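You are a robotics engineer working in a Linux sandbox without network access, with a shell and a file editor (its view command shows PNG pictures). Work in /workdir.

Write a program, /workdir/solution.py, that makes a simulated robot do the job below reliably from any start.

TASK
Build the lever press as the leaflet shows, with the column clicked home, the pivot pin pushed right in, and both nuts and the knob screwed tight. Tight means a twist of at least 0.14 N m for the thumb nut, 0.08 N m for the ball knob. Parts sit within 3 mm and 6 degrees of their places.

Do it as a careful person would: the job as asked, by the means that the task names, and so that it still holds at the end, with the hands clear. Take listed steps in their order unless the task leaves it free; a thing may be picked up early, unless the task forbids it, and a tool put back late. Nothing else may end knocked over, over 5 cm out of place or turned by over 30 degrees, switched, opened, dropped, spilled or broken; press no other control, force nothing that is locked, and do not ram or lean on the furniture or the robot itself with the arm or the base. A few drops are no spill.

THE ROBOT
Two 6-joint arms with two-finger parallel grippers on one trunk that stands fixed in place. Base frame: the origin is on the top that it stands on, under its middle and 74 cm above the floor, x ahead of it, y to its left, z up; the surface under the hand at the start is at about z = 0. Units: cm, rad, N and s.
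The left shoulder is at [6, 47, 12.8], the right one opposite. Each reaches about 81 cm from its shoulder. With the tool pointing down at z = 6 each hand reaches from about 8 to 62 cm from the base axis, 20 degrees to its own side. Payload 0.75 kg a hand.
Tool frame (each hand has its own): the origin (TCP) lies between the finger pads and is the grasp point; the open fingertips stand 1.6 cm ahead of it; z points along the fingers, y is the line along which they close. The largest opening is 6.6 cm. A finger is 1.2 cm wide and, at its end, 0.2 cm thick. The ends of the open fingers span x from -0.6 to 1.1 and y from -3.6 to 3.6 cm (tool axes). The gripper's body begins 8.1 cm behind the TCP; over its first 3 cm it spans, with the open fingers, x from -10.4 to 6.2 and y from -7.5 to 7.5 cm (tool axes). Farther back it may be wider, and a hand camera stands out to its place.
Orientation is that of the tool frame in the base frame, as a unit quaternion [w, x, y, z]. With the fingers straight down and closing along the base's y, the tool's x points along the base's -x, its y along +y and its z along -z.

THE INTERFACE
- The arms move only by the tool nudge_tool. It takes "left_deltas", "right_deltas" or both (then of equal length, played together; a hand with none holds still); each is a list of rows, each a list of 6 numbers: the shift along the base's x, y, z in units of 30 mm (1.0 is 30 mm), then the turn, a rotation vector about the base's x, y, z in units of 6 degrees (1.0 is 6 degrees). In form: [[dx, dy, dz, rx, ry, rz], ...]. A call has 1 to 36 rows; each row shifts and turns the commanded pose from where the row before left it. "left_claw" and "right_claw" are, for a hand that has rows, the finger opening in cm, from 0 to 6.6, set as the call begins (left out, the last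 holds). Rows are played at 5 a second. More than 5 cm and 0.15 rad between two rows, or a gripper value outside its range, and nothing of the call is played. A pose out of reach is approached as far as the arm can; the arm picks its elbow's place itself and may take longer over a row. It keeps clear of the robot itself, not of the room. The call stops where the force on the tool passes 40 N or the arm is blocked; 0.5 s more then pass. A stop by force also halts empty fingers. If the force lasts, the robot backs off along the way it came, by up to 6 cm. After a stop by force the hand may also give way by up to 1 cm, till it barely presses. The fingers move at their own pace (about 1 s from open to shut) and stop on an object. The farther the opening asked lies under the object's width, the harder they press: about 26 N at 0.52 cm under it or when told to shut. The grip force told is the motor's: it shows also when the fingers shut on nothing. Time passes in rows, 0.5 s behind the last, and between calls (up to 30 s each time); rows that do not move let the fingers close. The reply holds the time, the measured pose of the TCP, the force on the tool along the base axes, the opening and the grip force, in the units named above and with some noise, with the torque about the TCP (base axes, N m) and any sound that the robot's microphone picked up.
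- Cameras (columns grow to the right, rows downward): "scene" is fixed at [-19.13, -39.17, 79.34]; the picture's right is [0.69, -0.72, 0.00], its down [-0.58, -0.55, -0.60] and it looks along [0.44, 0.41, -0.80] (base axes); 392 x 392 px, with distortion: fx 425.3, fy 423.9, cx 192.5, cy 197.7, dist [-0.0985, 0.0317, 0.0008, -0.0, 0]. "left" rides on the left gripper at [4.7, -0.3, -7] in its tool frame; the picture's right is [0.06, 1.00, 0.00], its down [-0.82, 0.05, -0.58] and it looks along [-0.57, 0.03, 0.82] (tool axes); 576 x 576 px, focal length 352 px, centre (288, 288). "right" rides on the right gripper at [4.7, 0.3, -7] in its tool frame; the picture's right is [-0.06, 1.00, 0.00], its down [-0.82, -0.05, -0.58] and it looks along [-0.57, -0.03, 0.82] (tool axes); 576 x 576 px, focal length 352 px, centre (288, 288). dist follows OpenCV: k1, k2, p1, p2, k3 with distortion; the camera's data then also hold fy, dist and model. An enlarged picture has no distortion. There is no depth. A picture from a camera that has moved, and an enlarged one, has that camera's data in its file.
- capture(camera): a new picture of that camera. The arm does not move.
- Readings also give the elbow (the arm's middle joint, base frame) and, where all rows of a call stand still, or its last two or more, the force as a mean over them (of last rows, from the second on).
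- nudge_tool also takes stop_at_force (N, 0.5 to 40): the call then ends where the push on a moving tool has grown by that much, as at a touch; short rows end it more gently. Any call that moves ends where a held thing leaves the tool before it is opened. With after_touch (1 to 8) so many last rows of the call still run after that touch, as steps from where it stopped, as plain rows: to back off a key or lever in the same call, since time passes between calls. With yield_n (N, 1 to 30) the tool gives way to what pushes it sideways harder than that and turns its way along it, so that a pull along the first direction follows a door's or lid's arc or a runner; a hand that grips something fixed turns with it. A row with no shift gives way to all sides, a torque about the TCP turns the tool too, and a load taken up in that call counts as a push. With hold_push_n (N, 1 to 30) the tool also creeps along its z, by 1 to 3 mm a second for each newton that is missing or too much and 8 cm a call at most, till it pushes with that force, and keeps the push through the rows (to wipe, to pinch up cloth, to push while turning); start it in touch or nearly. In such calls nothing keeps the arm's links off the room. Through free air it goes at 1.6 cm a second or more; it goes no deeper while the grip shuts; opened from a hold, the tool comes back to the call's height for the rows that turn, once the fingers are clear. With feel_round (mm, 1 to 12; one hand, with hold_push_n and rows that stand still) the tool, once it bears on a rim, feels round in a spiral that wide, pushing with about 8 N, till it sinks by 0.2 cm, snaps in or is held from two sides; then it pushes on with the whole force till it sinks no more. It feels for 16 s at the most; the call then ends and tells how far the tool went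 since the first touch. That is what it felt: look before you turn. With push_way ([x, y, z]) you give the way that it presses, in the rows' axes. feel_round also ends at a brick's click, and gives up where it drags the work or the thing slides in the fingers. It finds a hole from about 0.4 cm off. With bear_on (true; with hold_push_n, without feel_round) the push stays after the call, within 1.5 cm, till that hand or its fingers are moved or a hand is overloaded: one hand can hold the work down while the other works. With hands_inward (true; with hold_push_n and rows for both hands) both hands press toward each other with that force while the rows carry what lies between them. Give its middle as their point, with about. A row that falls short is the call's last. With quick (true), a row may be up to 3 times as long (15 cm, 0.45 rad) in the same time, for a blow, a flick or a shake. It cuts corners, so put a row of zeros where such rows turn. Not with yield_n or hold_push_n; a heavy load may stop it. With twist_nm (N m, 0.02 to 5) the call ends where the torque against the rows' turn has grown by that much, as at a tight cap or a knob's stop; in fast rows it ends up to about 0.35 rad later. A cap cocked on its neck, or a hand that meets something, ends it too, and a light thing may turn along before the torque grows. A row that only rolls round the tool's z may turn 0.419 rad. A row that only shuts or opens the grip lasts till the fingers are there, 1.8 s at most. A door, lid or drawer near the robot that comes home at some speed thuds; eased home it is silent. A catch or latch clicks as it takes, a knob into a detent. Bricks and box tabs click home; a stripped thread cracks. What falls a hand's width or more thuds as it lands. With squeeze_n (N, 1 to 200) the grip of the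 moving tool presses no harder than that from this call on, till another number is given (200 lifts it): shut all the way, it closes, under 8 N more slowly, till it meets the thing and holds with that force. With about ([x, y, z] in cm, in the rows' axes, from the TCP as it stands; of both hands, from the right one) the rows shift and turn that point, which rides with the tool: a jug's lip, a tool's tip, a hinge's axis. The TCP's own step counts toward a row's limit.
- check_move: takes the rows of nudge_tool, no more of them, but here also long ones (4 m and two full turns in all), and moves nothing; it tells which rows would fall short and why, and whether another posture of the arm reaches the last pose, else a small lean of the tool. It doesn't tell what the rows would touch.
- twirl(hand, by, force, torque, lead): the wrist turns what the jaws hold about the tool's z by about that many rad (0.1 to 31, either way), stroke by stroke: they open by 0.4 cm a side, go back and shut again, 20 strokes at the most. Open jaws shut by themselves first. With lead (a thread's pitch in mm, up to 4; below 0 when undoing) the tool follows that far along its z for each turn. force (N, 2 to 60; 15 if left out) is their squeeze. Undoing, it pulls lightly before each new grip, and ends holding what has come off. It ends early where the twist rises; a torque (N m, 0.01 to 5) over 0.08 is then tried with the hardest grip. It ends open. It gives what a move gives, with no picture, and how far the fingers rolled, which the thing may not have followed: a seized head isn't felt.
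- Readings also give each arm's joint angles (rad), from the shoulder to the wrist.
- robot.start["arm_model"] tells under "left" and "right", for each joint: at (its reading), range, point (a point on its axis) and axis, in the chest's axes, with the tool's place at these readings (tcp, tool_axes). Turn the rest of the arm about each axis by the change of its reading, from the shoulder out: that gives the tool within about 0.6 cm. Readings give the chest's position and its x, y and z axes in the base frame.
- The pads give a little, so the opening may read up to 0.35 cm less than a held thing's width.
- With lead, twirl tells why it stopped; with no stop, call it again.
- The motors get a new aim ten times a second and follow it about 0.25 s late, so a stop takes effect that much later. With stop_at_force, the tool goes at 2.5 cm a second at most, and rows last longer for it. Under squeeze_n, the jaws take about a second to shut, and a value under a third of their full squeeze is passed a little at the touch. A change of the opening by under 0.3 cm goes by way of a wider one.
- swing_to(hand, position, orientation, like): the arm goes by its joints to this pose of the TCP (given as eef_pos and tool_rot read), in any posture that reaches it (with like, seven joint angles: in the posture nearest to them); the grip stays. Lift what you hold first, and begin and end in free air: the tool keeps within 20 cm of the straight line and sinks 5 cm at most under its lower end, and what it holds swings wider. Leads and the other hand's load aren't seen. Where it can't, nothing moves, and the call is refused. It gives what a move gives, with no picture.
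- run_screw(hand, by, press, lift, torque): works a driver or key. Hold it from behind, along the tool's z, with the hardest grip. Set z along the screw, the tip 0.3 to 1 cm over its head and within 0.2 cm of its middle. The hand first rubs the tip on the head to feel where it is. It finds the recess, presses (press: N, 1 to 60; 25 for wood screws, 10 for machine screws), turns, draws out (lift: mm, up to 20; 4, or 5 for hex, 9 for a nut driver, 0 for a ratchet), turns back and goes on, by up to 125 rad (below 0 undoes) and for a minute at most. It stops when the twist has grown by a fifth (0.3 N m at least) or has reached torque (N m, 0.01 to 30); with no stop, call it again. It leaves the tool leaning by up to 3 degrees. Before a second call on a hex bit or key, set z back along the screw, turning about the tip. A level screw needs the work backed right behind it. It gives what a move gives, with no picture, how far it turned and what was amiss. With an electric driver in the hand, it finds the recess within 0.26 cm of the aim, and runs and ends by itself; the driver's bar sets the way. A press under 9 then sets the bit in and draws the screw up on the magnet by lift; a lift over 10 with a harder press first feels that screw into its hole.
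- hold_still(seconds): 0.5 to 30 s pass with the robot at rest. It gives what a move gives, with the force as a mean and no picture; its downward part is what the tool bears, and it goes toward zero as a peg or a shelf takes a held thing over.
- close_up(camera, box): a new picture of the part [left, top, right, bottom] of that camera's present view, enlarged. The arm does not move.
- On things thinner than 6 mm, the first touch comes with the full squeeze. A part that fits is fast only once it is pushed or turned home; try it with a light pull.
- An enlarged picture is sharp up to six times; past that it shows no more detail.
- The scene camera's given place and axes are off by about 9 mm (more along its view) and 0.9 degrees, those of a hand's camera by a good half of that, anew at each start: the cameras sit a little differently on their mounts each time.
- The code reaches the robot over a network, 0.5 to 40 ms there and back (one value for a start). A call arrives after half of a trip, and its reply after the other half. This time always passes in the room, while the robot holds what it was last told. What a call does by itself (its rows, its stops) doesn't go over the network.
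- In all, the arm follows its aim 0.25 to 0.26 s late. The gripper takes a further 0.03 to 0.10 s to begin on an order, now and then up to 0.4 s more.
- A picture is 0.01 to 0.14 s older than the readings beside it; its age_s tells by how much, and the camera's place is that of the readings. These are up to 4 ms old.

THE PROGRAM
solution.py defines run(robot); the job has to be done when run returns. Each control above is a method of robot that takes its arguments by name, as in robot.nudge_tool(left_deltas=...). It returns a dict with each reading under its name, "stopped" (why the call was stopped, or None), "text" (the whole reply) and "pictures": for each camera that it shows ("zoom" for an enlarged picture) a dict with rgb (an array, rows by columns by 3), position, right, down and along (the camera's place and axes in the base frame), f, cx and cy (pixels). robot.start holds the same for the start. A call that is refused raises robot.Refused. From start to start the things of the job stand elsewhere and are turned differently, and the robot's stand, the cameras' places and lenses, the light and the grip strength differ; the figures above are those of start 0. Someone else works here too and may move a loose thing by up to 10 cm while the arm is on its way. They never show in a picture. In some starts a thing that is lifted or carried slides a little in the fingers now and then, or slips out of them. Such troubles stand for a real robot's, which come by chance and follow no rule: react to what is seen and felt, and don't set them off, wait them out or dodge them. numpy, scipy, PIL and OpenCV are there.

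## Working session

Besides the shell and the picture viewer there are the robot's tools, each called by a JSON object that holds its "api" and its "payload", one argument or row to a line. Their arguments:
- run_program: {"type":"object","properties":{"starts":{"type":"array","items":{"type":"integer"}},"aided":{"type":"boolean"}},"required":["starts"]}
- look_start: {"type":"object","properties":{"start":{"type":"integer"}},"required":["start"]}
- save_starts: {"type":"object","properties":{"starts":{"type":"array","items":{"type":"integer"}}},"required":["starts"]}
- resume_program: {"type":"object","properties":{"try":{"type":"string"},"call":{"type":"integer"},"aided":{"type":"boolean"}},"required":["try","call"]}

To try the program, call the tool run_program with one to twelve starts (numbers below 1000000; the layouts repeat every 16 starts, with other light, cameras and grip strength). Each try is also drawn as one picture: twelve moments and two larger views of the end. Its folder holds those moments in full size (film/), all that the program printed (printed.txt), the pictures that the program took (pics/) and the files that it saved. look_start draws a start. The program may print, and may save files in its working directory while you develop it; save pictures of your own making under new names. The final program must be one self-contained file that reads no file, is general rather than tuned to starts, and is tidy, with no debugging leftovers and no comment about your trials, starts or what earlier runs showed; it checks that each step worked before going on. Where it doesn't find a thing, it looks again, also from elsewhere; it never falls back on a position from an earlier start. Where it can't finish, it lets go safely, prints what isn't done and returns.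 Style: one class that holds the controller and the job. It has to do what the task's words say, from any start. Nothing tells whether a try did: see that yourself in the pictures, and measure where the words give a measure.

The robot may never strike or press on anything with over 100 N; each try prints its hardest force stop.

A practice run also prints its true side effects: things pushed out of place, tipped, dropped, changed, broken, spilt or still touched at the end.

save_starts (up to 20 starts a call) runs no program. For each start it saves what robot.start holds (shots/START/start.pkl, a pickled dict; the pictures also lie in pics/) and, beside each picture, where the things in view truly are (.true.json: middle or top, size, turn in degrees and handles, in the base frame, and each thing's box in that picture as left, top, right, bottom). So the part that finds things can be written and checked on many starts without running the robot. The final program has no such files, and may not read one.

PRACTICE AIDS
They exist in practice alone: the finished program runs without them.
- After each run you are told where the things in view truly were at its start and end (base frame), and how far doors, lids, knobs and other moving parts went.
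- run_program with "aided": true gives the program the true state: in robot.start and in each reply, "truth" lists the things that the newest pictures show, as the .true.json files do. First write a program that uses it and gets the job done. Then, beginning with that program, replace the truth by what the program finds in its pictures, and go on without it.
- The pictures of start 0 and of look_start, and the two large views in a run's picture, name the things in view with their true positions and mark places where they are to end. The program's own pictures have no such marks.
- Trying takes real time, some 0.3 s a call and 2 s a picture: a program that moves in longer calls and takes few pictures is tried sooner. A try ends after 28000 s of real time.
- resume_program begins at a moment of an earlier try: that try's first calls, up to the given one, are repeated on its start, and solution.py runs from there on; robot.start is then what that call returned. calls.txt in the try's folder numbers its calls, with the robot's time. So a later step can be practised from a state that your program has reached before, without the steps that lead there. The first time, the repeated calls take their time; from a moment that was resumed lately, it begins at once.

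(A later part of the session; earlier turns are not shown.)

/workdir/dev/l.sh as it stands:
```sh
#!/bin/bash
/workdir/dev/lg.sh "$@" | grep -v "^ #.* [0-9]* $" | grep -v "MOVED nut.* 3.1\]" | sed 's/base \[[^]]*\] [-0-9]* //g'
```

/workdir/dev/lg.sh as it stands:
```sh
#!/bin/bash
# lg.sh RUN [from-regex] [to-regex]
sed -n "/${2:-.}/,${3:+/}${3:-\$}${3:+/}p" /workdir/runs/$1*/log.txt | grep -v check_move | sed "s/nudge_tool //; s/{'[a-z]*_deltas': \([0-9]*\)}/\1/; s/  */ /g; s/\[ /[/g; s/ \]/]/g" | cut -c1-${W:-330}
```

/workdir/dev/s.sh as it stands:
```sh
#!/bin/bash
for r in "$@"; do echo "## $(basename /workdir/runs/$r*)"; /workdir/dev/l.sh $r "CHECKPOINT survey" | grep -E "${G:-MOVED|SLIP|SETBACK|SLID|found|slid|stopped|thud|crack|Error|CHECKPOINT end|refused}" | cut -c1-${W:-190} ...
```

```bash
cd /workdir && cat src/f_sight.py
```

```text
    # ------------------------------------------------------------ seeing

    def look(self, arm):
        picture = self.ask("capture", camera=arm.name)["pictures"][arm.name]
        return Bag(**vars(lens_of(picture)), rgb=np.array(picture["rgb"], np.uint8)[..., :3].copy(), arm=arm, joints=arm.joints,
                   opening=arm.opening, eye=arm.tool @ arm.mount, doubt=np.diag((2.5 * SLACK) ** 2), slack=np.zeros(6), fits=[])

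    def feet(self):
        return [(FOOT, frame((arm.shoulder + arm.errors[12:15]) * [1, 1, 0])) for arm in self.arms]

    def scenery(self, *without):
        """Shapes and poses of all that stands on the table."""
        things = [(t.shape, t.pose) for t in self.things if t.pose is not None and t not in without]
        return [*things, (POST, frame()), *self.feet()]

    def obstacles(self):
        """What a moving arm keeps clear of. A thing that is being sought may yet be where it was."""
        return [*self.scenery(), *self.vacated, (TABLE, frame())]

    def screens(self, view, *without):
        """What may hide a thing, in the camera's frame."""
        back, arm = inv(view.eye), view.arm
        standing = self.scenery(*without, *(thing for thing in self.things if self.root(thing).lost))
        bodies = finger_bodies(inv(arm.mount), view.opening - 0.15) + [(shape, back @ pose) for shape, pose in standing]
        if arm.load and arm.load not in without:
            bodies.append((arm.load.shape, inv(arm.mount) @ arm.hold))
        return bodies

    def find_mount(self, arm, views):
        """Places the camera on the hand by the outline of the open fingers, and takes the table's colour."""
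        pair = make_shape([carry(pose, finger.solids[0]) for finger, pose in finger_bodies(frame(), 6.6)])
        pair.edges = pair.edges[pair.edges[:, 2] > -3.5] * (np.arange(18) != 15)
        given, lever = inv(arm.mount), adjoint(arm.mount)
        spread = lever * MOUNT_SPREAD ** 2 @ lever.T
        blend = Bag(**vars(arm.lens), rgb=np.sort([view.rgb for view in views], axis=0)[2 * len(views) // 3])
        fit = max((snap(blend, pair, start, spread, reach=0.4, anchor=given) for depth in np.arange(-2.5, 2.6, 0.5)
                   for start in slide(blend, pair, [frame(depth * Z) @ given], 1.2, count=2)), key=lambda f: f.score)
        arm.mount = arm.seen_mount = inv(fit.pose)
        arm.mount_weight = 0.3 * lever.T @ fit.information @ lever + np.diag(MOUNT_SPREAD ** -2)
        arm.table = np.median(np.vstack([blurred(view, 0.8)[self.bare(view)][::50].copy() for view in views]), 0)

    def bare(self, view, *without):
        """The pixels that look at the table and at nothing known on it."""
        back = inv(view.eye)
        known = cv2.dilate(silhouettes(view, self.screens(view, *without)), np.ones((11, 11)))
        return (silhouettes(view, [(WORKTOP, back)]) > 0) & (known == 0)

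    def calibrate(self, views):
        """Adjusts the arms' errors, the camera mounts and the places of the things to all that the views show."""
        marks = [thing for thing in self.things if not self.root(thing).lost]
        first = 46 + 3 * len(marks)
        size = first + 6 * len(views)
        for last in (False, False, False, True):
            weight = np.diag(np.concatenate([*[ARM_SPREAD ** -2, np.zeros(6)] * 2, np.full(first - 46, 0.01),
                                             *[SLACK ** -2] * len(views)]))
            for k, arm in enumerate(self.arms):
                weight[23 * k + 17:23 * k + 23, 23 * k + 17:23 * k + 23] = arm.mount_weight
            pull = -weight @ np.concatenate([*(np.append(a.errors, twist_of(inv(a.seen_mount) @ a.mount)) for a in self.arms),
                                             np.zeros(first - 46), *(view.slack for view in views)])
            levers = np.zeros((len(views), 6, size))
            for k, view in enumerate(views):
                own = 23 * self.arms.index(view.arm)
                view.eye = tool_at(view.arm, view.joints) @ view.arm.mount @ step(view.slack)
                levers[k, :, own:own + 23] = eye_jacobian(view.arm, view.joints)
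                levers[k, :, first + 6 * k:first + 6 * k + 6] = np.eye(6)
                for thing, fit in view.fits:
                    expected, column = inv(view.eye) @ thing.pose, 46 + 3 * marks.index(thing)
                    miss = twist_of(inv(expected) @ fit.pose)
                    lever = -adjoint(inv(expected)) @ levers[k]
                    lever[:, column:column + 3] = np.eye(6)[:, [0, 1, 5]]
                    trust = tempered(fit)
                    trust = trust / (1 + (miss @ trust @ miss / 16) * fit.checked)
                    fit.checked = True
                    weight += lever.T @ trust @ lever
                    pull += lever.T @ trust @ miss
            if last:
                break
            change = np.linalg.solve(weight, pull)
            for arm, part in zip(self.arms, change[:46].reshape(2, 23)):
                arm.errors, arm.mount = arm.errors + part[:17], arm.mount @ step(part[17:])
                arm.tool = tool_at(arm, arm.joints)
            for thing, (x, y, yaw) in zip(marks, change[46:first].reshape(-1, 3)):
                thing.pose = thing.pose @ frame((x, y, 0), rot(Z * yaw))
            for view, part in zip(views, change[first:].reshape(-1, 6)):
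                view.slack = view.slack + part
        covariance = np.linalg.inv(weight)
        for view, lever in zip(views, levers):
            view.doubt = lever @ covariance @ lever.T

    def rate(self, view, thing, fit, screens):
        """Weighs a fit's score by how much of the thing shows and has the right colour."""
        fit.score *= min(1.0, fit.length / 7)
        points = carry(fit.pose, thing.shape.core)
        pixels = project(view, points)
        shown = ((pixels > 0) & (pixels < view.size - 1)).all(1) & ~screened(points, screens)
        if shown.any():
            share = coloured(sample(blurred(view, 0.8), pixels[None, shown]) - view.arm.table, thing.kind.colour).mean()
            fit.score *= min(1.0, 0.3 + 0.3 * thing.worked + share)
        return fit

    def match(self, view, thing, pose, wander=0.1):
        """Fits a thing where it is expected to stand, give or take `wander` cm."""
        shape, seen, screens = thing.shape, inv(view.eye) @ pose, self.screens(view, thing)
        if thing.lost and not thing.host:
            screens += [(rider.shape, seen @ inv(thing.pose) @ rider.pose) for rider in self.family(thing) if rider is not thing]
        lever = adjoint(inv(seen))
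        spread = lever @ view.doubt @ lever.T + level_spread(pose, wander, wander / shape.radius + 0.02)
        sigma = np.sqrt(np.linalg.eigvalsh(spread[:3, :3])[-1])
        starts = [seen] * int(sigma < 0.3) + slide(view, shape, [seen], 0.2 + 2.2 * sigma, screens, 1 + (sigma > 0.8))
        fits = [self.rate(view, thing, snap(view, shape, start, spread, screens, anchor=seen), screens) for start in starts or [seen]]
        return max(fits, key=lambda fit: fit.score - 0.01 * (norm((fit.pose - seen)[:3, 3]) / sigma) ** 2)

    def showing(self, view, thing, pose):
        """How well a view shows a thing at that pose: the share of it that is seen, and more when it is near."""
        points = carry(inv(view.eye) @ pose, thing.shape.core)
        pixels = project(view, points)
        shown = (points[:, 2] > 5) & ((pixels > 5) & (pixels < view.size - 6)).all(1)
        if shown.any():
            shown &= ~screened(points, self.screens(view, thing))
        least = 0.55 if thing.shape.radius < 4 else 0.35 if thing.shape.radius < 10 else 0.2
        return (shown.mean() > least) * shown.mean() * view.f / max(points[:, 2].mean(), 5)

    def seeds(self, thing, views, *floors):
        """Places on the table or the floors where a patch of the thing's colour and size shows, with their views."""
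        found, sides = [], thing.shape.high - thing.shape.low
        for view in views:
            for pixel, area in zip(*blobs(view, view.arm.table, thing.kind.colour, self.bare(view, thing, *floors))):
                way = view.eye[:3, :3] @ rays(view, pixel)
                distance = (sides[2] / 2 - view.eye[2, 3]) / min(way[2], -0.01)
                size = np.log(area * (distance / view.f) ** 2 / (0.4 * sides @ np.roll(sides, 1)))
                if -1.8 < size < 1.4 and distance < 60:
                    found.append((abs(size) + distance / 30, view, view.eye[:3, 3] + way * distance))
        return [entry[1:] for entry in sorted(found, key=lambda entry: entry[0])]

    def guesses(self, view, thing, place, downs, lean):
        """Likely poses of a thing near that place with one of those sides down, give or take `lean`; the best first."""
        shape, back, screens, eye = thing.shape, inv(view.eye), self.screens(view, thing), view.eye[:3, 3]
        found = []
        for down in downs:
            turns = thing.kind.turns if abs(down[2]) > 0.99 else 1
            yaws = np.arange(0, 2 * PI / turns, min(0.3, 0.9 / shape.radius)) if turns else [0]
            poses = [back @ resting(shape, down, yaw, place) for yaw in yaws]
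            height, best = carry(view.eye @ poses[0], shape.middle)[2], Bag(score=0)
            for start in slide(view, shape, poses, 0.6 + 0.4 * shape.radius, screens):
                start = along_ray(view.eye @ start, shape.middle, eye, height)
                lever = adjoint(inv(back @ start))
                spread = lever @ view.doubt @ lever.T + level_spread(start, 1.0, 0.15, lean)
                fit = self.rate(view, thing, snap(view, shape, back @ start, spread, screens, 0.4), screens)
                best = fit if fit.score > best.score else best
            if best.score:
                pose = view.eye @ best.pose
                pose = grounded(shape, pose, -pose[2, :3] if lean else down, eye)
                found += [(best.score, pose), (best.score, half_turned(shape, pose))][:1 + (turns == 1)]
        return sorted(found, key=lambda entry: -entry[0])[:8]

    def lodged(self, thing, pose, eye, floors):
        """Draws a pose toward the eye until it no longer cuts into one of the floors."""
        for _ in range(30):
            if not floors or gaps([(thing.shape, pose)], [(floor.shape, floor.pose) for floor in floors]).min() > -0.2:
                break
            pose = frame(0.25 * unit(eye - carry(pose, thing.shape.middle))) @ pose
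        return pose

    def support(self, thing, pose, views, wander):
        """How well the views that should show a thing at that pose bear it out. A pose that explains more edges is worth more."""
        shares = [(self.showing(view, thing, pose), view) for view in views]
        fits = [(share, view, self.match(view, thing, pose, wander)) for share, view in shares if share > 0]
        total = sum(share for share, _, _ in fits) + 2
        score = (sum(share * fit.score for share, _, fit in fits) + 0.6) / total
        length = sum(share * fit.length for share, _, fit in fits) / total
        return Bag(pose=pose, fits=fits, score=score, worth=(score - 0.25) * length ** 0.5)

    def discover(self, thing, views, seeds, downs=(-Z,), floors=(), lean=0.0):
        """The pose that the views bear out best: near one of the seeds, where the thing last was, or in its holder."""
        holder, tried = self.named["holder"], []
        haunts = [thing.pose, holder.pose @ IN_HOLDER[thing.name]] if thing.name in IN_HOLDER else [thing.pose]
        best = max((self.support(thing, pose, views, 0.3) for pose in haunts), key=lambda find: find.score)
        others = self.scenery(*floors, *(other for other in self.things if self.root(other).lost))
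        for view, place in seeds:
            if best.score > 0.62 and (len(downs) == 1 or len(tried) > 2):
                break
            if sum(norm(place - other) < 1.5 for other in tried) < 2 + (len(downs) > 1):
                tried.append(place)
                wander = 0.15 + 40 * np.sqrt(view.doubt[3, 3] + view.doubt[4, 4])
                for score, pose in self.guesses(view, thing, place, downs, lean):
                    pose = self.lodged(thing, pose, view.eye[:3, 3], floors)
                    if score > max(best.score - 0.1, 0.33) and (not floors or gaps([(thing.shape, pose)], others).min() > -0.6):
                        find = self.support(thing, pose, views, wander)
                        same = norm(carry(pose, thing.shape.middle) - carry(best.pose, thing.shape.middle)) < 2
                        best = max(best, find, key=lambda f: f.worth if same and len(downs) > 1 else f.score)
        return best

    def find_leaflet(self, views):
        """The leaflet faces the robot; it stands where its rim lies on edges and its print inside the rim."""
        leaflet = self.named["leaflet"]
        places = np.stack(np.meshgrid(np.arange(36, 72, 0.8), np.arange(-26, 26, 0.8), 0), -1).reshape(-1, 1, 3)
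        edges = leaflet.shape.edges[::9]
        outward = unit(np.cross(edges[:, 3:6], [-0.88, 0, 0.47]))
        outward *= np.sign(((edges[:, :3] - leaflet.shape.middle) * outward).sum(1))[:, None]
        yaws = np.arange(-6, 7, 3) * DEG
        scores = np.zeros((len(yaws), len(places)))
        for view in views:
            hidden = cv2.dilate(silhouettes(view, self.screens(view, leaflet)), np.ones((15, 15)))[::4, ::4]
            strength = np.pad((edge_maps(view, (0, 0), view.size // 4, 4).max(0) * (hidden == 0))[1:-1, 1:-1], 1)
            for score, yaw in zip(scores, yaws):
                for offset, weight in ((0, 1), (-2, 0.3), (1.6, -0.7), (3, -0.6)):
                    points = carry(inv(view.eye), places + (edges[:, :3] + offset * outward) @ rot(Z * yaw).T)
                    score += weight * sample(strength, project(view, points) / 4).sum(1)
        yaw, place = np.unravel_index(scores.argmax(), scores.shape)
        leaflet.pose, leaflet.lost = frame(places[place, 0], rot(Z * yaws[yaw])), False

    def survey(self):
        """Looks over the whole table with both hands, finds the kit and learns the arms' errors from it."""
        views = []
        for arm in self.arms:
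            self.drive(arm, joint_line(arm.goal, backward(arm, polar_pose(arm, *PARK))), free=False)
            self.aim_at(arm, arm.goal)
        for arm in self.arms:
            for entry in SURVEY:
                with suppress(Setback):
                    self.drive(arm, joint_line(arm.goal, backward(arm, polar_pose(arm, *entry))))
                views.append(self.look(arm))
            self.find_mount(arm, views[-len(SURVEY):])
        self.calibrate(views)
        for thing in sorted(self.things, key=lambda t: PLAINEST_FIRST.index(t.name)):
            if thing.name == "leaflet":
                self.find_leaflet(views)
            elif thing.name in IN_HOLDER:
                self.attach(thing, thing.host, IN_HOLDER[thing.name])
            elif (find := self.discover(thing, views, self.seeds(thing, views)[:40])).score > 0.42:
                self.adopt(thing, find)
                for _, view, fit in find.fits:
                    view.fits += [(thing, fit)] * int(fit.score > 0.45)
                self.calibrate(views)

    def adopt(self, thing, find):
        self.note("found", thing.name, round(find.score, 2), carry(find.pose, thing.shape.middle), find.pose[2, :3])
        self.move_to(thing, find.pose)
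        thing.lost = False

    def look_from(self, arm, tool):
        """A view from that tool pose, between the open fingers; None if there is no way there."""
        self.make_way(arm)
        path = self.route(arm, tool)
        if path:
            self.drive(arm, path)
            if arm.claw < 6.6:
                self.set_claw(arm, 6.6, 2)
            return self.look(arm)

    def views_of(self, thing, way, count=3):
        """Takes views of a thing from several sides, first from where a shift along that way shows best."""
        middle, eyes = carry(thing.pose, thing.shape.middle), []
        for arm in sorted(self.arms, key=lambda a: norm(a.tool[:3, 3] - middle)):
            for tool in self.viewpoints(arm, thing, way):
                eye = unit((tool @ arm.mount)[:3, 3] - middle)
                if all(norm(eye - other) > 0.6 for other in eyes) and (view := self.look_from(arm, tool)):
                    eyes.append(eye)
                    yield view
                if len(eyes) == count:
                    return

    def examine(self, thing, floors):
        """Looks closely at where a thing seems to be, and finds whether and how it lies there."""
        middle = carry(thing.pose, thing.shape.middle)
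        views = list(self.views_of(thing, thing.pose[2, :3], 5 if thing.shape.ball else 3))
        seeds = [seed for seed in self.seeds(thing, views, *floors) if norm((seed[1] - middle)[:2]) < 3 + thing.shape.radius]
        find = self.discover(thing, views, seeds[:6], thing.kind.rests, floors)
        self.note("examined", thing.name, round(find.score, 2), carry(find.pose, thing.shape.middle), find.pose[2, :3])
        if find.score < 0.62 and thing.kind.host:
            leaning = self.discover(thing, views, seeds[:2], leanings(thing.kind.turns), floors, 0.12)
            self.note("leaning", thing.name, round(leaning.score, 2), carry(leaning.pose, thing.shape.middle), leaning.pose[2, :3])
            find = leaning if leaning.score > find.score + 0.07 else find
        if thing.shape.ball:
            centre = thing.shape.ball[0]
            flat = flat_side([(view, carry(fit.pose, centre)) for _, view, fit in find.fits])
            find.pose = frame(carry(find.pose, centre), rot(swing(-Z, flat))) @ frame(-centre)
        for _, view, fit in find.fits:
            self.note(view, thing, fit, find.pose)
        return find

    def sightings(self, thing):
        """Goes over the table, first near where a thing last was, and examines whatever looks like it."""
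        floors = [t for t in self.things if t.name in ("base", "holder") and thing.kind.host and not t.lost]
        outlooks = [(arm, frame(3 * Z) @ polar_pose(arm, *entry)) for arm in self.arms for entry in SURVEY]
        views, examined = [], []
        for arm, tool in sorted(outlooks, key=lambda outlook: norm((carry(outlook[1], (-10, 0, 27)) - thing.pose[:3, 3])[:2])):
            if view := self.look_from(arm, tool):
                views.append(view)
                seeds = [seed for seed in self.seeds(thing, [view], *floors) if all(norm(seed[1] - old) > 2.5 for old in examined)]
                hint = self.discover(thing, views[-2:], seeds[:6], thing.kind.rests, floors)
                place = carry(hint.pose, thing.shape.middle)
                if hint.score > 0.36 and all(norm(place - old) > 2.5 for old in examined):
                    examined.append(place)
                    self.move_to(thing, hint.pose)
                    yield self.examine(thing, floors)

    def seek(self, thing):
        """Looks for a thing until it is plainly seen, or else takes the likeliest sighting."""
        best, self.vacated = Bag(score=0.45, pose=thing.pose), [(member.shape, member.pose) for member in self.family(thing)]
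        try:
            for find in self.sightings(thing):
                best = max(best, find, key=lambda each: each.score)
                if best.score > 0.58:
                    break
        finally:
            self.vacated = []
            self.move_to(thing, best.pose)
        if best.score == 0.45:
            raise Impasse(f"the {thing.name} is nowhere to be seen")
        self.adopt(thing, best)

    def lose(self, view, thing):
        """Notes that a thing is missing from the view, alone or together with what it sat on."""
        while thing.host and self.spot(view, thing.host) is None:
            thing = thing.host
        thing.lost, thing.done = True, thing.done and not thing.host
        return Setback(f"the {thing.name} is not where it was")

    def move_to(self, thing, pose):
        """Notes a new pose for a thing and for all that is joined to it."""
        for member in self.family(thing):
            if member is not thing and (thing.done or not thing.host):
                member.pose = rigid(pose @ inv(thing.pose) @ member.pose)
        thing.pose = rigid(pose)

    def attach(self, thing, host, seat):
        thing.host, thing.pose, thing.lost = host, host.pose @ seat, False

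    def root(self, thing):
        return self.root(thing.host) if thing.host else thing

    def family(self, thing):
        return [t for t in self.things if t.pose is not None and self.root(t) is self.root(thing)]

    def vantage(self, arm, thing, tool):
        """That tool pose, or one a little aside from which more of the thing shows."""
        best, obstacles, room = Bag(length=-1, tool=tool), self.scenery(), None
        across = unit(tool[:3, 1] * [1, 1, 0])
        for x, y in ((0, 0), (3, 0), (-3, 0), (0, 3), (0, -3), (2, 3), (2, -3), (-2, 3), (-2, -3)):
            moved = frame(x * np.cross(Z, across) + y * across) @ tool
            joints = joints_for(arm, moved)
            gap = gaps(arm_bodies(arm, joints), obstacles, 1.5).min()
            room = gap if room is None else room
            if in_range(joints) and gap >= room:
                view = Bag(**vars(arm.lens), arm=arm, eye=moved @ arm.mount, opening=arm.opening)
                length = outline(view, thing.shape, inv(view.eye) @ thing.pose, self.screens(view, thing)).weight.sum()
                if length / (1 + 0.05 * np.hypot(x, y)) > best.length:
                    best = Bag(length=length / (1 + 0.05 * np.hypot(x, y)), tool=moved)
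        return best.tool

    def viewpoints(self, arm, thing, way):
        """Tool poses from which a shift of the thing along that way (in its own axes) shows, the best first."""
        found, obstacles = [], self.obstacles()
        middle, distance = carry(thing.pose, thing.shape.middle), 14 + 0.7 * thing.shape.radius
        for yaw, tilt, farther in [(y, t, f) for y in np.arange(12) * PI / 6 for t in (-0.3, 0, 0.3) for f in (0, 7)]:
            tool = frame(middle, rot(Z * yaw) @ rot(Y * (PI - tilt))) @ frame(-carry(arm.mount, Z * (distance + farther)))
            joints = joints_for(arm, tool)
            if in_range(joints) and joints[2] > STRETCHED and gaps(arm_bodies(arm, joints, 6.6), obstacles, 2.0).min() > 1.8:
                view = Bag(**vars(arm.lens), arm=arm, eye=tool @ arm.mount, opening=6.6)
                seen = inv(view.eye) @ thing.pose
                line = outline(view, thing.shape, seen, self.screens(view, thing), 100)
                found.append((line.weight @ abs(trace(view, line, seen)[2][:, :3] @ way) / (1 + strain(joints)), tool))
        return [tool for _, tool in sorted(found, key=lambda entry: -entry[0])]

    def shortfall(self, view, thing):
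        """How far a part lies from its place on its host; endless if it doesn't show there."""
        seen, entry = self.spot(view, self.named[thing.kind.host]), thing.kind
        if seen is None:
            return np.inf
        home, screens = inv(view.eye) @ seen @ thing.seat, self.screens(view, thing)
        loose, starts = abs(entry.way), [frame(-entry.way * gap) for gap in np.arange(0, entry.depth + 0.5, 0.4)]
        if thing.name == "lever":
            loose, starts = X + 0.5 * Z, starts + [step([x, 0, 0.3, 0, 0.08, 0]) for x in (-0.8, -0.4, 0.4, 0.8)]
        spread = np.append(0.05 + 0.3 * loose ** 3, [0.02, 0.02, 0.02])
        fits = [self.rate(view, thing, snap(view, thing.shape, home @ start, spread, screens, 0.25), screens) for start in starts]
        fit = max(fits, key=lambda f: f.score + 0.02 * (f is fits[0]))
        self.note(view, thing, fit, seen @ thing.seat)
        if fit.score < 0.4:
            return np.inf
        thing.offset = inv(home) @ fit.pose
        return norm(thing.offset[:3, 3] * loose)

    def inspect(self, thing):
        """Measures how far a part is from home, from further sides if the first view leaves doubt.
        A wide gap counts only if two views agree on it."""
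        self.attach(thing, self.named[thing.kind.host], thing.seat)
        found, thing.gap, thing.lost = [], np.inf, True
        for view in self.views_of(thing, X if thing.name == "lever" else thing.kind.way):
            found.append(self.shortfall(view, thing))
            sure = [gap for gap in found if gap < 0.8 or gap < np.inf and np.isclose(found, gap, atol=0.5).sum() > 1]
            thing.gap = min(sure, default=np.inf)
            if thing.gap < SEATED or len(sure) > 1:
                break
        if any(self.root(later) is self.root(thing) for later in self.parts[self.parts.index(thing) + 1:-1]):
            thing.gap = 0.0
        thing.lost, thing.done = thing.gap == np.inf, thing.worked and thing.gap < SEATED + 0.04 * len(thing.tried[1:4])
        self.note("gap", np.array(found), self.true(thing))
        if not thing.lost and not thing.done:
            thing.pose = rigid(thing.pose @ thing.offset)

    def follow(self, view, thing, seen):
        """Refines where this arm saw a thing a moment ago; None if it is no longer there."""
        fit = snap(view, thing.shape, inv(view.eye) @ seen, FOLLOW_SPREAD, self.screens(view, thing), 0.2)
        self.note(view, thing, fit, seen)
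        return view.eye @ fit.pose if fit.score > 0.4 or fit.length < 5 else None

    def spot(self, view, thing):
        """Where a standing thing shows, as this arm reckons, or None. All that is joined to it is moved along."""
        fit = self.match(view, thing, thing.pose, 0.15)
        if fit.score < 0.6:
            wide = self.match(view, thing, thing.pose, 0.8)
            fit = wide if wide.score > fit.score + 0.08 else fit
        self.note(view, thing, fit)
        if fit.score < 0.38:
            return None
        seen, middle, thing.lost = view.eye @ fit.pose, thing.shape.middle, False
        axes = rot(Z * heading(seen @ inv(thing.pose)) * (thing.kind.turns > 0 or thing.host is None))
        self.move_to(thing, frame((carry(seen, middle) - axes @ carry(thing.pose, middle)) * [1, 1, 0], axes) @ thing.pose)
        return seen

    def check_hold(self, view):
        """Measures how the load lies between the fingers: as it was grasped, unless it has plainly slid."""
        arm, thing = view.arm, view.arm.load
        back, screens = inv(arm.mount), self.screens(view, thing)
        lever = adjoint(inv(arm.hold) @ frame(PAD))
        fit = snap(view, thing.shape, back @ arm.hold, lever * HOLD_SPREAD ** 2 @ lever.T, screens, 0.2, back @ arm.grasp)
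        if fit.score < 0.68:
            loose, reach = lever * (HOLD_SPREAD * [5, 1, 5, 2, 3, 2]) ** 2 @ lever.T, 1.2 if fit.score > 0.4 else 2.2
            pivoted = [back @ pivot(Y * angle) @ arm.grasp for angle in np.arange(-15, 16) / 10]
            starts = slide(view, thing.shape, pivoted, reach, screens) + slide(view, thing.shape, [back @ arm.grasp], reach, screens, 2)
            other = max((snap(view, thing.shape, start, loose, screens, 0.3, min(pivoted, key=lambda p: norm((p - start)[:3, :3])))
                         for start in starts), key=lambda f: f.score, default=fit)
            if other.score > fit.score + 0.05 + 1 / (other.length + 1):
                fit, arm.grasp = other, arm.mount @ other.pose
                self.note("SLID", self.true(thing))
        self.note(view, thing, fit)
        arm.hold = arm.mount @ fit.pose

    def note(self, *what):
        pass
```

```bash
cd /workdir && cat src/g_plan.py
```

```text
    # ------------------------------------------------------------ choosing grips

    def grips(self, thing):
        """Each arm with each hold on a thing, the best first. Weight that hangs off the pads would turn it in them."""
        found, weight = [], thing.shape.core.mean(0)
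        for hold in holds(thing.name):
            overhang = abs(np.cross(carry(hold.pose, weight) - PAD, hold.pose[:3, :3] @ thing.pose[2, :3])[1])
            cost = 0.7 * hold.rank + 0.04 * hold.askew + 0.6 * overhang + 0.7 * thing.tried.count((hold.rank, hold.tilt))
            found += [Bag(arm=arm, hold=hold, cost=cost, turns=[]) for arm in self.arms]
        return sorted(found, key=lambda grip: grip.cost)

    def sidestep(self, thing, pose):
        """The shift that draws a thing away from an arm's shoulder, close to which it can't be lifted straight."""
        offsets = np.vstack([carry(pose, thing.shape.skin) - arm.shoulder for arm in self.arms]) * [1, 1, 0]
        nearest = offsets[np.argmin(norm(offsets, axis=1))]
        return unit(nearest) * np.clip(13 - norm(nearest), 0, 2.5)

    def stance(self, arm, thing, hold, pose, retreat=None, camera=None, banks=(0,)):
        """The best of the like turns in which a thing at that pose can be held, with room to come and go."""
        options, obstacles = [], self.scenery(thing)
        retreat = 3 * Z + self.sidestep(thing, pose) if retreat is None else retreat
        for spin, bank in [(spin, bank) for spin in thing.kind.spins for bank in banks]:
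            tool = pose @ spin @ inv(hold.pose) @ pivot(X * bank)
            if tool[2, 2] < 0.1 and off_table(tool, hold.opening):
                tools = [tool, frame(retreat) @ tool, frame(retreat + 2 * Z) @ tool, tool @ frame(-4 * Z)]
                joints = np.array([joints_for(arm, each) for each in tools])
                if in_range(joints):
                    aside = 0 if camera is None else 2 * (1 - tool[:3, 0] @ camera)
                    options.append(Bag(cost=strain(joints) + 0.03 * joints[0, 5] ** 2 + aside + 3 * abs(tool[2, 1]),
                                       pose=tool @ hold.pose, tools=tools))
        best = Bag(cost=np.inf)
        for option in sorted(options, key=lambda o: o.cost):
            if option.cost >= best.cost:
                break
            hands = [hand_bodies(tool, hold.opening - 0.1) for tool in option.tools]
            fingers = gaps([body for hand in hands for body in hand[:2]], obstacles).min()
            palm = gaps([body for hand in hands for body in hand[2:]], obstacles + [(TABLE, frame())]).min()
            option.cost += max(1.2 - fingers, 0) * 2 + max(2 - palm, 0) * 2
            if fingers > 0 and palm > 0.5 and option.cost < best.cost:
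                if gaps(hands[0], self.feet(), 10.0).min() < 9:
                    option.cost += self.squeeze(arm, option.tools, hold.opening)
                best = option if option.cost < best.cost else best
        return best

    def squeeze(self, arm, tools, opening):
        """The cost of tool poses so near the arm's foot that the robot barely allows them, or not at all."""
        if not arm.load and abs(arm.claw - opening) > 0.3:
            self.set_claw(arm, opening)
        inward = unit((arm.shoulder - tools[0][:3, 3]) * [1, 1, 0])
        over = joint_line(arm.goal, drawn_in(arm, tools[-1], 24, 70), 5)
        for cost, margin in ((np.inf, -0.3 * Z), (3, 0.6 * (inward - Z))):
            if not self.allowed(arm, over + [joints_for(arm, frame(margin) @ tool) for tool in tools[::-1]], alone=True):
                return cost
        return 0

    def grips_at(self, thing, pose, among, bound=np.inf, count=12, **demands):
        """The best of the grips that also serve at this pose, each with the turn that it needs there."""
        found = []
        for grip in among:
            if grip.cost < bound:
                stance = self.stance(grip.arm, thing, grip.hold, pose, **demands)
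                if grip.cost + stance.cost < bound:
                    found.append(Bag(arm=grip.arm, hold=grip.hold, cost=grip.cost + stance.cost,
                                     turns=[*grip.turns, inv(pose) @ stance.pose]))
                    found = sorted(found, key=lambda each: each.cost)[:count]
                    bound = found[-1].cost if len(found) == count else bound
        return found

    def fitting(self, thing, among, bound=np.inf, count=6):
        """The best of the grips with which a part can be put in its place, with that place in the hand's view."""
        host, entry, fit = self.named[thing.kind.host], thing.kind, []
        axes, mouth = host.pose[:3, :3], np.maximum(entry.way, 0) * entry.depth + 2 * entry.way
        for grip in among:
            arm, hold = grip.arm, grip.hold
            pixel = project(arm.lens, carry(inv(arm.mount) @ hold.pose, mouth))
            if (abs(pixel / arm.lens.size - 0.5) < 0.42).all() and (thing.name not in TWISTS or hold.tilt == hold.rank == 0):
                fit.append(Bag(arm=arm, hold=hold, turns=grip.turns,
                               cost=grip.cost + 2 * hold.rank + 0.04 * hold.askew + (hold.askew / 25) ** 2))
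        return self.grips_at(thing, host.pose @ thing.seat @ entry.lead, sorted(fit, key=lambda grip: grip.cost), bound, count,
                             retreat=-axes @ entry.way * (entry.depth + entry.hover),
                             camera=None if entry.camera is None else axes @ entry.camera)

    def awkwardness(self, pose):
        """How hard the press would be to build with its base at that pose."""
        base, before, total = self.named["base"], [thing.pose for thing in self.things], 0.0
        base.pose = pose
        for thing in self.parts:
            own = min(self.arms, key=lambda arm: norm(thing.pose[:3, 3] - arm.shoulder))
            thing.pose = self.named[thing.kind.host].pose @ thing.seat
            grips = [grip for grip in self.grips(thing) if grip.hold.askew < 50]
            for grip in grips:
                grip.cost += (grip.arm is not own) * (9 if thing.name in IN_HOLDER else 2)
            cost = 0.3 * norm(thing.pose[:3, 3] - own.shoulder)
            total += min([cost] + [found.cost for found in self.fitting(thing, grips, cost, 1)]) ** 2 / 8
        for thing, old in zip(self.things, before):
            thing.pose = old
        return total

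    def base_route(self):
        """Free steps that slide the base to where the press is easier to build; none if it stands well enough."""
        base = self.named["base"]
        obstacles = self.scenery(base)
        need = np.minimum(gaps([(base.shape, base.pose)], obstacles), 1.8) - 0.1
        best = Bag(cost=self.awkwardness(base.pose) - 3, cell=(0, 0, 0), route=[])
        border, met = [best], {best.cell}
        for _ in range(6):
            here = min(border, key=lambda node: node.cost, default=best)
            border = [node for node in border if node is not here]
            for move in np.vstack([np.eye(3), -np.eye(3)]):
                x, y, yaw = cell = tuple(here.cell + move)
                pose = frame((3 * x, 3 * y, 0)) @ base.pose @ turn(Z * 0.3 * yaw)
                if cell not in met and (gaps([(base.shape, pose)], obstacles) > need).all():
                    border.append(Bag(cost=self.awkwardness(pose) + 0.7 * len(here.route), cell=cell, route=[*here.route, pose]))
                met.add(cell)
            best = min([best, *border], key=lambda node: node.cost)
            if all(node.cost > best.cost + 2 for node in border):
                break
        return best.route

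    def clearings(self, thing, down):
        """Poses in which a thing can lie on a free spot with that side down, each with a cost.
        Spots with room round them and between the arms come first."""
        shape, obstacles, spots = thing.shape, self.scenery(thing), []
        radius = norm(carry(resting(shape, down, 0, 0 * Z), shape.corners)[:, :2], axis=1).max()
        disc = make_shape([lathe(0, 0, (0.5, radius), (8, radius), sides=12)], spacing=0.6)
        places = [np.array([x, y, 0.0]) for x in range(8, 42, 3) for y in range(-33, 34, 3)]
        rooms = [gaps([(disc, frame(place))], obstacles).min() for place in places]
        costs = [max(norm(place - arm.shoulder) for arm in self.arms) - 3 * room for place, room in zip(places, rooms)]
        for k in np.argsort(costs):
            if rooms[k] > 0.8 and all(norm(places[k] - other) > 5 + 0.2 * len(spots) for other in spots):
                spots.append(places[k])
        turns = thing.kind.turns if abs(down[2]) > 0.99 else 1
        return [(0.4 * rank, resting(shape, down, yaw, spot)) for rank, spot in enumerate(spots)
                for yaw in (np.arange(0, 2 * PI / turns, PI / 6) if turns else [0])]

    def relay(self, thing, rest, takes, onward, best):
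        """Improves on a plan, if it can, by laying the thing down where one of the onward grips can take it up."""
        takes = [grip for grip in takes if rest in grip.hold.lies][:5]
        for extra, stop in self.clearings(thing, thing.kind.rests[rest]) if takes and onward else []:
            extra += (8 if thing.name in IN_HOLDER else 2) + 3 * (rest > 0)
            for second in self.grips_at(thing, stop, onward, best.cost - extra - takes[0].cost, 1):
                for best in self.grips_at(thing, stop, takes, best.cost - extra - second.cost, 1):
                    best.cost, best.stop = best.cost + second.cost + extra, stop
        return best

    def plan(self, thing):
        """The best grip for taking a part to its place or, where that serves better, first to a free spot,
        on which it is stood up or at least laid more handily."""
        grips = self.grips(thing)
        for banks in ((0,), (-0.2, 0.2)):
            takes = self.grips_at(thing, thing.pose, grips, count=16, banks=banks)
            best = (self.fitting(thing, takes, count=1) or [Bag(cost=np.inf)])[0]
            best.stop = None
            for rest in range(len(thing.kind.rests)):
                if rest == 0 or best.cost > 12 and thing.pose[2, 2] < 0.9:
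                    there = [grip for grip in grips if rest in grip.hold.lies]
                    standing = [grip for grip in there if rest and 0 in grip.hold.lies]
                    best = self.relay(thing, rest, takes, standing or self.fitting(thing, there), best)
            if best.cost < np.inf:
                best.take, best.give = best.turns
                return best
        thing.lost = not thing.host
        raise Impasse(f"there is no grip that takes the {thing.name} to its place")

    # ------------------------------------------------------------ taking and giving

    def grasp(self, thing, plan):
        arm, hold = plan.arm, plan.hold
        reach = plan.take @ inv(hold.pose)
        self.make_way(arm)
        self.set_claw(arm, hold.opening, 2)
        self.travel(arm, self.vantage(arm, thing, thing.pose @ reach @ frame(-5 * Z)))
        seen = self.spot(view := self.look(arm), thing)
        if seen is not None:
            self.glide(arm, seen @ reach @ frame(-4 * Z))
            self.glide(arm, seen @ reach @ frame(-2 * Z), 0.5)
            seen = self.follow(view := self.look(arm), thing, seen)
        if seen is not None:
            self.settle(arm, seen @ reach @ frame(-2 * Z), within=(0.1, 0.15))
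            self.glide(arm, seen @ reach, 0.4, free=False)
            seen = self.follow(view := self.look(arm), thing, seen)
        if seen is None:
            raise self.lose(view, thing)
        if norm((arm.tool - seen @ reach)[:3, 3]) < 0.7:
            self.set_claw(arm, 0)
        self.note("took", (arm.tool - seen @ reach)[:3, 3], arm.opening)
        if abs(arm.opening - hold.width + 0.1) > 0.35:
            thing.lost = not thing.host
            raise Setback(f"the fingers missed the {thing.name}")
        miss = twist_of(frame(-PAD) @ inv(arm.tool) @ seen @ reach @ frame(PAD))
        arm.hold = arm.grasp = frame(PAD) @ step(miss * [1, 0, 1, 0, 1, 0]) @ frame(-PAD) @ hold.pose
        arm.load, thing.pose, thing.host, thing.worked = thing, None, None, False

    def lift(self, arm, toppled):
        """Raises the load until it hangs free, even if it swings down, and looks how it lies in the fingers."""
        longest = norm(carry(arm.hold, arm.load.shape.corners) - PAD, axis=1).max()
        aside = self.sidestep(arm.load, arm.tool @ arm.hold)
        if norm(aside) > 0.3:
            self.glide(arm, frame(aside + 0.6 * Z) @ arm.tool, 0.5, free=False)
        self.glide(arm, frame(max(4.5, toppled * (longest + 1 - arm.tool[2, 3])) * Z) @ arm.tool)
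        self.check_hold(self.look(arm))

    def enter(self, thing, plan):
        """Lines the load up with its place and starts it in. Gives the load's pose once it is home."""
        arm, host, depth = plan.arm, self.named[thing.kind.host], thing.kind.depth
        out, tip, hover = -host.pose[:3, :3] @ thing.kind.way, np.maximum(thing.kind.way, 0) * depth, thing.kind.hover
        seat, thing.gap, thing.turned = thing.seat @ thing.kind.lead @ plan.give, np.inf, 0.0

        def over(seen, gap):
            return frame(out * (depth + gap)) @ seen @ seat @ inv(arm.hold)

        for _ in range(5):
            self.travel(arm, self.vantage(arm, host, over(host.pose, hover + 1.65)))
            view = self.look(arm)
            self.check_hold(view)
            slid = twist_of(frame(-PAD) @ arm.hold @ inv(plan.hold.pose) @ frame(PAD))
            limits = (0.3, 0.5, 0.08) if thing.name in TWISTS else (1.5, 1.5, 0.5) if thing.name in IN_HOLDER else (0.6, 0.55, 0.25)
            if (abs(slid[::2]) > limits).any() and len(thing.tried) < 5:
                raise Setback(f"the {thing.name} has slid in the fingers")
            seen = self.spot(view, host)
            if seen is None:
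                raise self.lose(view, host)
            thing.near = True
            self.glide(arm, over(seen, hover + 1.45))
            self.glide(arm, over(seen, hover + 0.15), 0.4)
            view = self.look(arm)
            self.check_hold(view)
            seen = self.follow(view, host, seen)
            if seen is None:
                continue
            home = seen @ seat
            self.settle(arm, over(seen, hover), carry(arm.hold, tip), (0.045, 0.15), out)
            self.note("settled", carry(arm.tool @ arm.hold, tip) - carry(home, tip), self.true(thing))
            started, hold, arm.exit = over(seen, -0.7), arm.hold, out * (depth + hover + 0.15)
            self.glide(arm, started, 0.25, free=False)
            for sway in (2.5, 4):
                self.note("entered", carry(arm.tool @ arm.hold, tip) - carry(home, tip), self.true(thing))
                if (arm.tool - started)[:3, 3] @ out > 0.4:
                    self.wiggle(arm, started, -out, 4, sway)
            self.check_hold(self.look(arm))
            self.note("entered", carry(arm.tool @ arm.hold, tip) - carry(home, tip), self.true(thing))
            pose = arm.tool @ arm.hold
            if (carry(pose, tip) - carry(home, tip)) @ out < depth - 0.27 and norm(rotvec(inv(home) @ pose)) < 0.1:
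                # Half hidden, the load shows how far it has slid back better than how it leans.
                arm.hold = frame((arm.hold - hold)[:3, 3] @ (way := out @ arm.tool[:3, :3]) * way) @ hold
                return home
            arm.goal, arm.exit = arm.joints, 0 * Z
            self.glide(arm, frame((hover + 1.15) * out) @ arm.tool, 0.4, free=False)
        raise Setback(f"the {thing.name} would not go in")

    def let_go(self, arm):
        """Opens the fingers and draws back. The load counts as missing until it has been seen again."""
        thing, arm.load, arm.exit = arm.load, None, 0 * Z
        thing.pose, thing.lost, arm.goal, arm.sense = arm.tool @ arm.hold, True, arm.joints, np.zeros(6)
        self.drive(arm, [arm.joints], free=False)
        self.set_claw(arm, arm.opening + 1.4)
        self.glide(arm, arm.tool @ frame(-4.5 * Z), 0.6)

    def refuge(self, arm, *stops):
        """A pose in which the load can be put down as it is held: one of the stops, or on a free spot, upright if possible."""
        thing, hold = arm.load, Bag(pose=arm.hold, opening=min(arm.opening + 1.5, 6.6))
        for down in (None, *thing.kind.rests, arm.hold[2, :3]):
            best = Bag(cost=12, pose=None)
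            for extra, stop in [(0, stop) for stop in stops] if down is None else self.clearings(thing, down):
                if extra < best.cost:
                    stance = self.stance(arm, thing, hold, frame(0.3 * Z) @ stop)
                    stance.cost += extra
                    best = stance if stance.cost < best.cost else best
            if best.pose is not None:
                return frame(-0.3 * Z) @ best.pose
        raise Setback(f"there is nowhere to put the {thing.name} down")

    def put_down(self, arm, *stops):
        thing = arm.load
        for _ in range(3):
            pose, hold = self.refuge(arm, *stops), arm.hold
            self.travel(arm, frame(3 * Z) @ pose @ inv(hold))
            self.check_hold(self.look(arm))
            if norm(rotvec(inv(hold) @ arm.hold)) < 0.1:
                hold = arm.hold
                break
        thing.near = False
        self.glide(arm, frame(1.2 * Z) @ pose @ inv(hold), 0.5)
        self.glide(arm, frame(-0.3 * Z) @ pose @ inv(hold), 0.3, free=False)
        self.let_go(arm)
        thing.pose = pose
        if self.spot(view := self.look(arm), thing) is None:
            raise self.lose(view, thing)
```

```bash
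cd /workdir && cat dev/common.py dev/full.py dev/judge.py; cat l.sh lg.sh s.sh 2>/dev/null; ls dev . runs | head -150
```

```text
import pickle,time,traceback,sys
np.set_printoptions(precision=2,suppress=True,linewidth=200)
T0=time.time()
LOG=open('log.txt','w')
def log(*a): print(*a,file=LOG,flush=True)
CAP=1900
class Capped(Exception): pass
class Spy:
    def __init__(s,r): s.r=r;s.start=r.start;s.Refused=r.Refused;s.n=s.count=0;s.truth={};s.seen={};s.rel={}
    def watch(s,t):
        n=NAMES[t['name']]
        if n=='nut': return
        L=s.seen.setdefault(n,[]);c=np.array(t['centre']);k=min(L,key=lambda k:norm(k[0]-c),default=None)
        held=any(a.load and a.load.name==n and norm(a.tool[:3,3]-c)<60 for a in s.b.arms)
        if k is None or n=='nut' and len(L)<2 and norm(k[0]-c)>1: return L.append([c,s.n,held,t['yaw']])
        if norm(k[0]-c)>.7 and not held and not k[2]: log('  MOVED',n,f'#{k[1]}..{s.n}',k[0],k[3],'->',c,t['yaw'],'tilt',t['tilt'],'tools',*[a.tool[:3,3].round() for a in s.b.arms])
        k[:]=c,s.n,held,t['yaw']
    def held(s,r):
        for a in s.b.arms:
            L=[t for t in r.get('truth') or [] if a.load and NAMES.get(t['name'])==a.load.name]
            if not a.load: s.rel.pop(a.name,0)
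            if not L or a.name+'_joint angles' not in r: continue
            T=tool_at(a,np.delete(r[a.name+'_joint angles'],2));t=min(L,key=lambda t:norm(T[:3,3]-t['centre']));rel=carry(inv(T),t['centre']);old=s.rel.get(a.name)
            if old is not None and norm(rel-old)>.7 and not a.exit.any(): log('  SLIP',a.load.name,f'#{s.n}',rel-old,'tool',T[:3,3].round(),'at',t['centre'],'tilt',t['tilt'],'w',r[a.name+'_width'])
            s.rel[a.name]=rel
    def __getattr__(s,name):
        def call(**k):
            s.count+=1
            if s.count>CAP or time.time()-T0>3300: log('   CAPPED');print('CAPPED');raise Capped
            r=getattr(s.r,name)(**k);s.n+=1;s.held(r)
            for t in r.get('truth') or []:
                if t['name'] in NAMES: s.watch(t)
            for t in r.get('truth') or []:
                if t['name'] in NAMES: s.truth[NAMES[t['name']]]=[u for u in r['truth'] if u['name']==t['name']]
            extra=[l for l in r.get('text','').split('\n') if l.strip() and ('short' in l or 'reach' in l or not l.startswith(('left','right','t:','chest','truth','stops so far')))]
            if name=='check_move' and 'fall short' in r['text'] and 'other arm' not in r['text']: log('   CHECK',r['text'][:140].replace('\n',' | '))
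            if name not in('capture','close_up','check_move'):
                h=k.get('hand') or ('left' if 'left_deltas' in k else 'right')
                log(f'   #{s.n} {name} {h[0]} t={r["t"]:.0f}',{a:(len(b) if 'deltas' in a else b) for a,b in k.items() if a not in('hand','position','orientation','like') and 'claw' not in a},np.array(r[h+'_eef_pos']),'F',np.array(r[h+'_wrist_force']),'w',r[h+'_width'],round(r[h+'_gripper_force']),*(['Tz',r[h+'_ft_torque'][2]] if 'twist_nm' in k else []),' | '.join(extra).replace('; the commanded pose is now the measured one',''))
            return r
        return call
def pack(o,memo):
    if id(o) in memo: return memo[id(o)]
    if isinstance(o,Bag):
        for n in KINDS:
            if o is KINDS[n]: return ('@kind',n)
            if o is SHAPES[n]: return ('@shape',n)
        d=memo[id(o)]={'@bag':1};d.update({k:pack(v,memo) for k,v in vars(o).items()});return d
    if isinstance(o,list): return [pack(v,memo) for v in o]
    if isinstance(o,dict): return {k:pack(v,memo) for k,v in o.items()}
    return o
def unpack(o,memo):
    if id(o) in memo: return memo[id(o)]
    if isinstance(o,tuple) and len(o)==2 and isinstance(o[0],str) and o[0] in('@kind','@shape'): return (KINDS if o[0]=='@kind' else SHAPES)[o[1]]
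    if isinstance(o,dict) and '@bag' in o:
        b=memo[id(o)]=Bag();vars(b).update({k:unpack(v,memo) for k,v in o.items() if k!='@bag'});return b
    if isinstance(o,list): return [unpack(v,memo) for v in o]
    if isinstance(o,dict): return {k:unpack(v,memo) for k,v in o.items()}
    return o
class Dev(PressBuilder):
    def __init__(s,r,run=None,tag=None):
        import glob
        if run is None: super().__init__(Spy(r));pickle.dump(dict(r.start),open('start.pkl','wb'))
        else:
            super().__init__(Bag(start=pickle.load(open('/workdir/shots/0/start.pkl','rb'))));s.robot=Spy(r);d=glob.glob(f'/workdir/runs/{run}*')[0];s.restore(f'{d}/ck_{tag}.pkl')
            s.robot.n=int([l for l in open(d+'/log.txt') if l.startswith(f'CHECKPOINT {tag} ')][-1].split()[-1])
        s.robot.b=s
    def look(s,arm):
        v=super().look(arm)
        with open('looks.pkl','ab') as f: pickle.dump(dict(n=s.robot.n,h=arm.name,st={k:x for k,x in s.reply.items() if k not in('pictures','text','truth')},truth=[t for L in s.robot.truth.values() for t in L]),f)
        return v
    def note(s,view,thing=None,fit=None,*rest):
        if isinstance(view,str): return log('  ',view,*[x for x in(thing,fit,*rest) if x is not None])
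        a=view.arm;held=a.load is thing
        ref=inv(a.mount)@a.hold if held else inv(view.eye)@rest[0] if rest else inv(view.eye)@thing.pose if thing.pose is not None else fit.pose
        d=twist_of(inv(ref)@fit.pose)
        log(f'  fit#{s.robot.n}',thing.name,'held' if held else '','%.2f len %.0f'%(fit.score,fit.length),d[:3],d[3:]/DEG)
        view.im=draw(view,thing.shape,fit.pose,s.screens(view,thing),getattr(view,'im',None),1,(0,255,255) if held else (255,0,255))
        view.n=getattr(view,'n',s.robot.n);im=view.im.copy();cv2.putText(im,str(view.n),(5,25),0,.8,(255,0,0),2)
        cv2.imwrite(f'v{view.n:04d}.jpg',im[...,::-1])
    def adopt(s,t,f):
        super().adopt(t,f);c=carry(t.pose,t.shape.middle)
        for k in sorted(s.robot.truth.get(t.name,[]),key=lambda k:norm(k['centre']-c))[:1]: log('   found truly',k['centre'],'yaw',k['yaw'],'tilt',k['tilt'],'believed tilt %.0f'%(np.arccos(np.clip(t.pose[2,2],-1,1))/DEG))
    def drop(s,arm,rng):
        h=rng.uniform(0,12);a=rng.uniform(0,2*PI);s.rise(arm,h);t=arm.load
        p=[np.clip(j,LOWEST,HIGHEST) for j in straight_line(arm,arm.tool,frame([3*np.cos(a),3*np.sin(a),2])@arm.tool@turn(rng.normal(0,.15,3)),1.0)]
        arm.claw=6.6;s.drive(arm,p+p[-1:]*6,free=False);log('   DROP',t.name,arm.tool[:3,3]);raise Setback('test drop')
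    def save(s,tag):
        pickle.dump(pack({k:v for k,v in vars(s).items() if k not in('robot','reply','body') and not callable(v)},{}),open(f'ck_{tag}.pkl','wb'));log('CHECKPOINT',tag,'real %.0f cpu %.0f'%(time.time()-T0,time.process_time()),s.robot.n)
    def restore(s,path):
        lens=[a.lens for a in s.arms];seats=[t.seat for t in s.things];vars(s).update(unpack(pickle.load(open(path,'rb')),{}))
        for t,q in zip(s.things,seats): t.seat=q
        for a,l in zip(s.arms,lens): a.lens=l
    def tell(s,*names):
        for n in names:
            for t in s.robot.truth.get(n,[]): log('  TRUTH',n,*[v for k,v in t.items() if k not in('name','size')])
    def true(s,t):
        """truth of a thing relative to the true base: centre offset from its place, yaw, tilt"""
        L=s.robot.truth.get(t.name);B=s.robot.truth.get('base')
        if not L or not B: return ''
        B=B[0];G=frame([*B['centre'][:2],0],rot(Z*B['yaw']*DEG));P=frame();u=t
        while u.kind.host: P=u.seat@P;u=s.named[u.kind.host]
        want=carry(P,t.shape.middle);k=min(L,key=lambda k:norm(carry(inv(G),k['centre'])-want))
        return f"TRUE {carry(inv(G),k['centre'])-want} yaw {wrap(k['yaw']-B['yaw'],360):.0f} tilt {k['tilt']} z {k['foot_top_z']} base {B['centre'][:2]} {B['yaw']:.0f} {B['tilt']}"
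def run(robot):
    if not ARGS: b=Dev(robot);b.survey();b.save('survey')
    else: b=Dev(robot,*ARGS[0].split(':'))
    try: b.build()
    except Exception: log(traceback.format_exc());print('CRASH')
    b.save('end')
exec(open('/workdir/dev/off.py').read())
def judge(tag,T):
    B=[t for t in T if t['name']=='press base'][0];G=frame([*B['centre'][:2],0],rot(Z*B['yaw']*DEG));out=[];seen=0
    for t in T:
        n=NAMES[t['name']];k=KINDS[n]
        if not k.host: continue
        seen+=1;P=frame();u=KINDS[k.host]
        while u.host: P=u.places[0]@P;u=KINDS[u.host]
        e=min((carry(inv(G),t['centre'])-carry(P@p,SHAPES[n].middle) for p in k.places),key=norm)
        y=wrap(t['yaw']-B['yaw'],360/k.turns) if k.turns else 0
        if norm(e)>.2 or abs(y)>2 or n in('pin',): out.append(f"{n} {e.round(2)} {y:.0f}"+(f" t{t['tilt']}" if 'tilt' in t else ''))
    print(tag,seen,'|'.join(out))
if __name__=='__main__':
  for p in sys.argv[1:]:
    for d in sorted(glob.glob(f'/workdir/runs/{p}*')):
        f=open(d+'/looks.pkl','rb')
        while True:
            try: L=pickle.load(f)
            except EOFError: break
        judge(os.path.basename(d),L['truth'])
.:
build.py
data
dev
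pics
runs
shots
solution.py
src
start0
tmp

dev:
__pycache__
arms.py
br.py
cal1.py
cal2.py
cal3.py
common.py
ctl1.py
ctl2.py
ctl3.py
ctl4.py
ctl5.py
ctl6.py
ctl7.py
drift.py
drop.py
ed.py
full.py
gaps.sh
guard2.py
hk.py
judge.py
l.sh
lay.py
layouts.py
lg.sh
lib0.py
m1.py
m2.py
map.py
metro.py
off.py
p24.py
p30.py
par.json
pl.py
pm.py
probe.py
rs.py
s.sh
sheet.py
st.py
sv.py
t1.py
t2.py
t3.py
t4.py
t_ctl.py
t_ctl2.py
tr.py
vs.py
vz.py

runs:
002_start0
003_start0
004_start12
005_start11
005_start6
005_start7
006_start7
007_start7
008_start7
009_start0
009_start1
009_start10
009_start2
009_start3
009_start4
009_start6
009_start8
010_start7
011_start7
012_start7
013_start7
014_start7
015_start7
016_start7
017_start6
018_start6
019_start6
020_start6
021_start6
022_start6
023_start6
024_start6
025_start8
026_start7
027_start7
028_start7
029_start7
030_start7
031_start7
032_start7
033_start7
034_start7
035_start7
036_start7
037_start7
038_start7
039_start7
040_start7
041_start7
042_start7
043_start7
044_start7
045_start7
046_start7
047_start18
047_start19
047_start22
047_start26
048_start16
048_start17
048_start19
048_start20
048_start21
048_start22
048_start23
048_start25
048_start27
048_start28
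048_start29
048_start31
049_start24
050_start16
050_start17
050_start19
050_start21
050_start23
050_start24
050_start25
050_start27
050_start28
050_start30
050_start31
```

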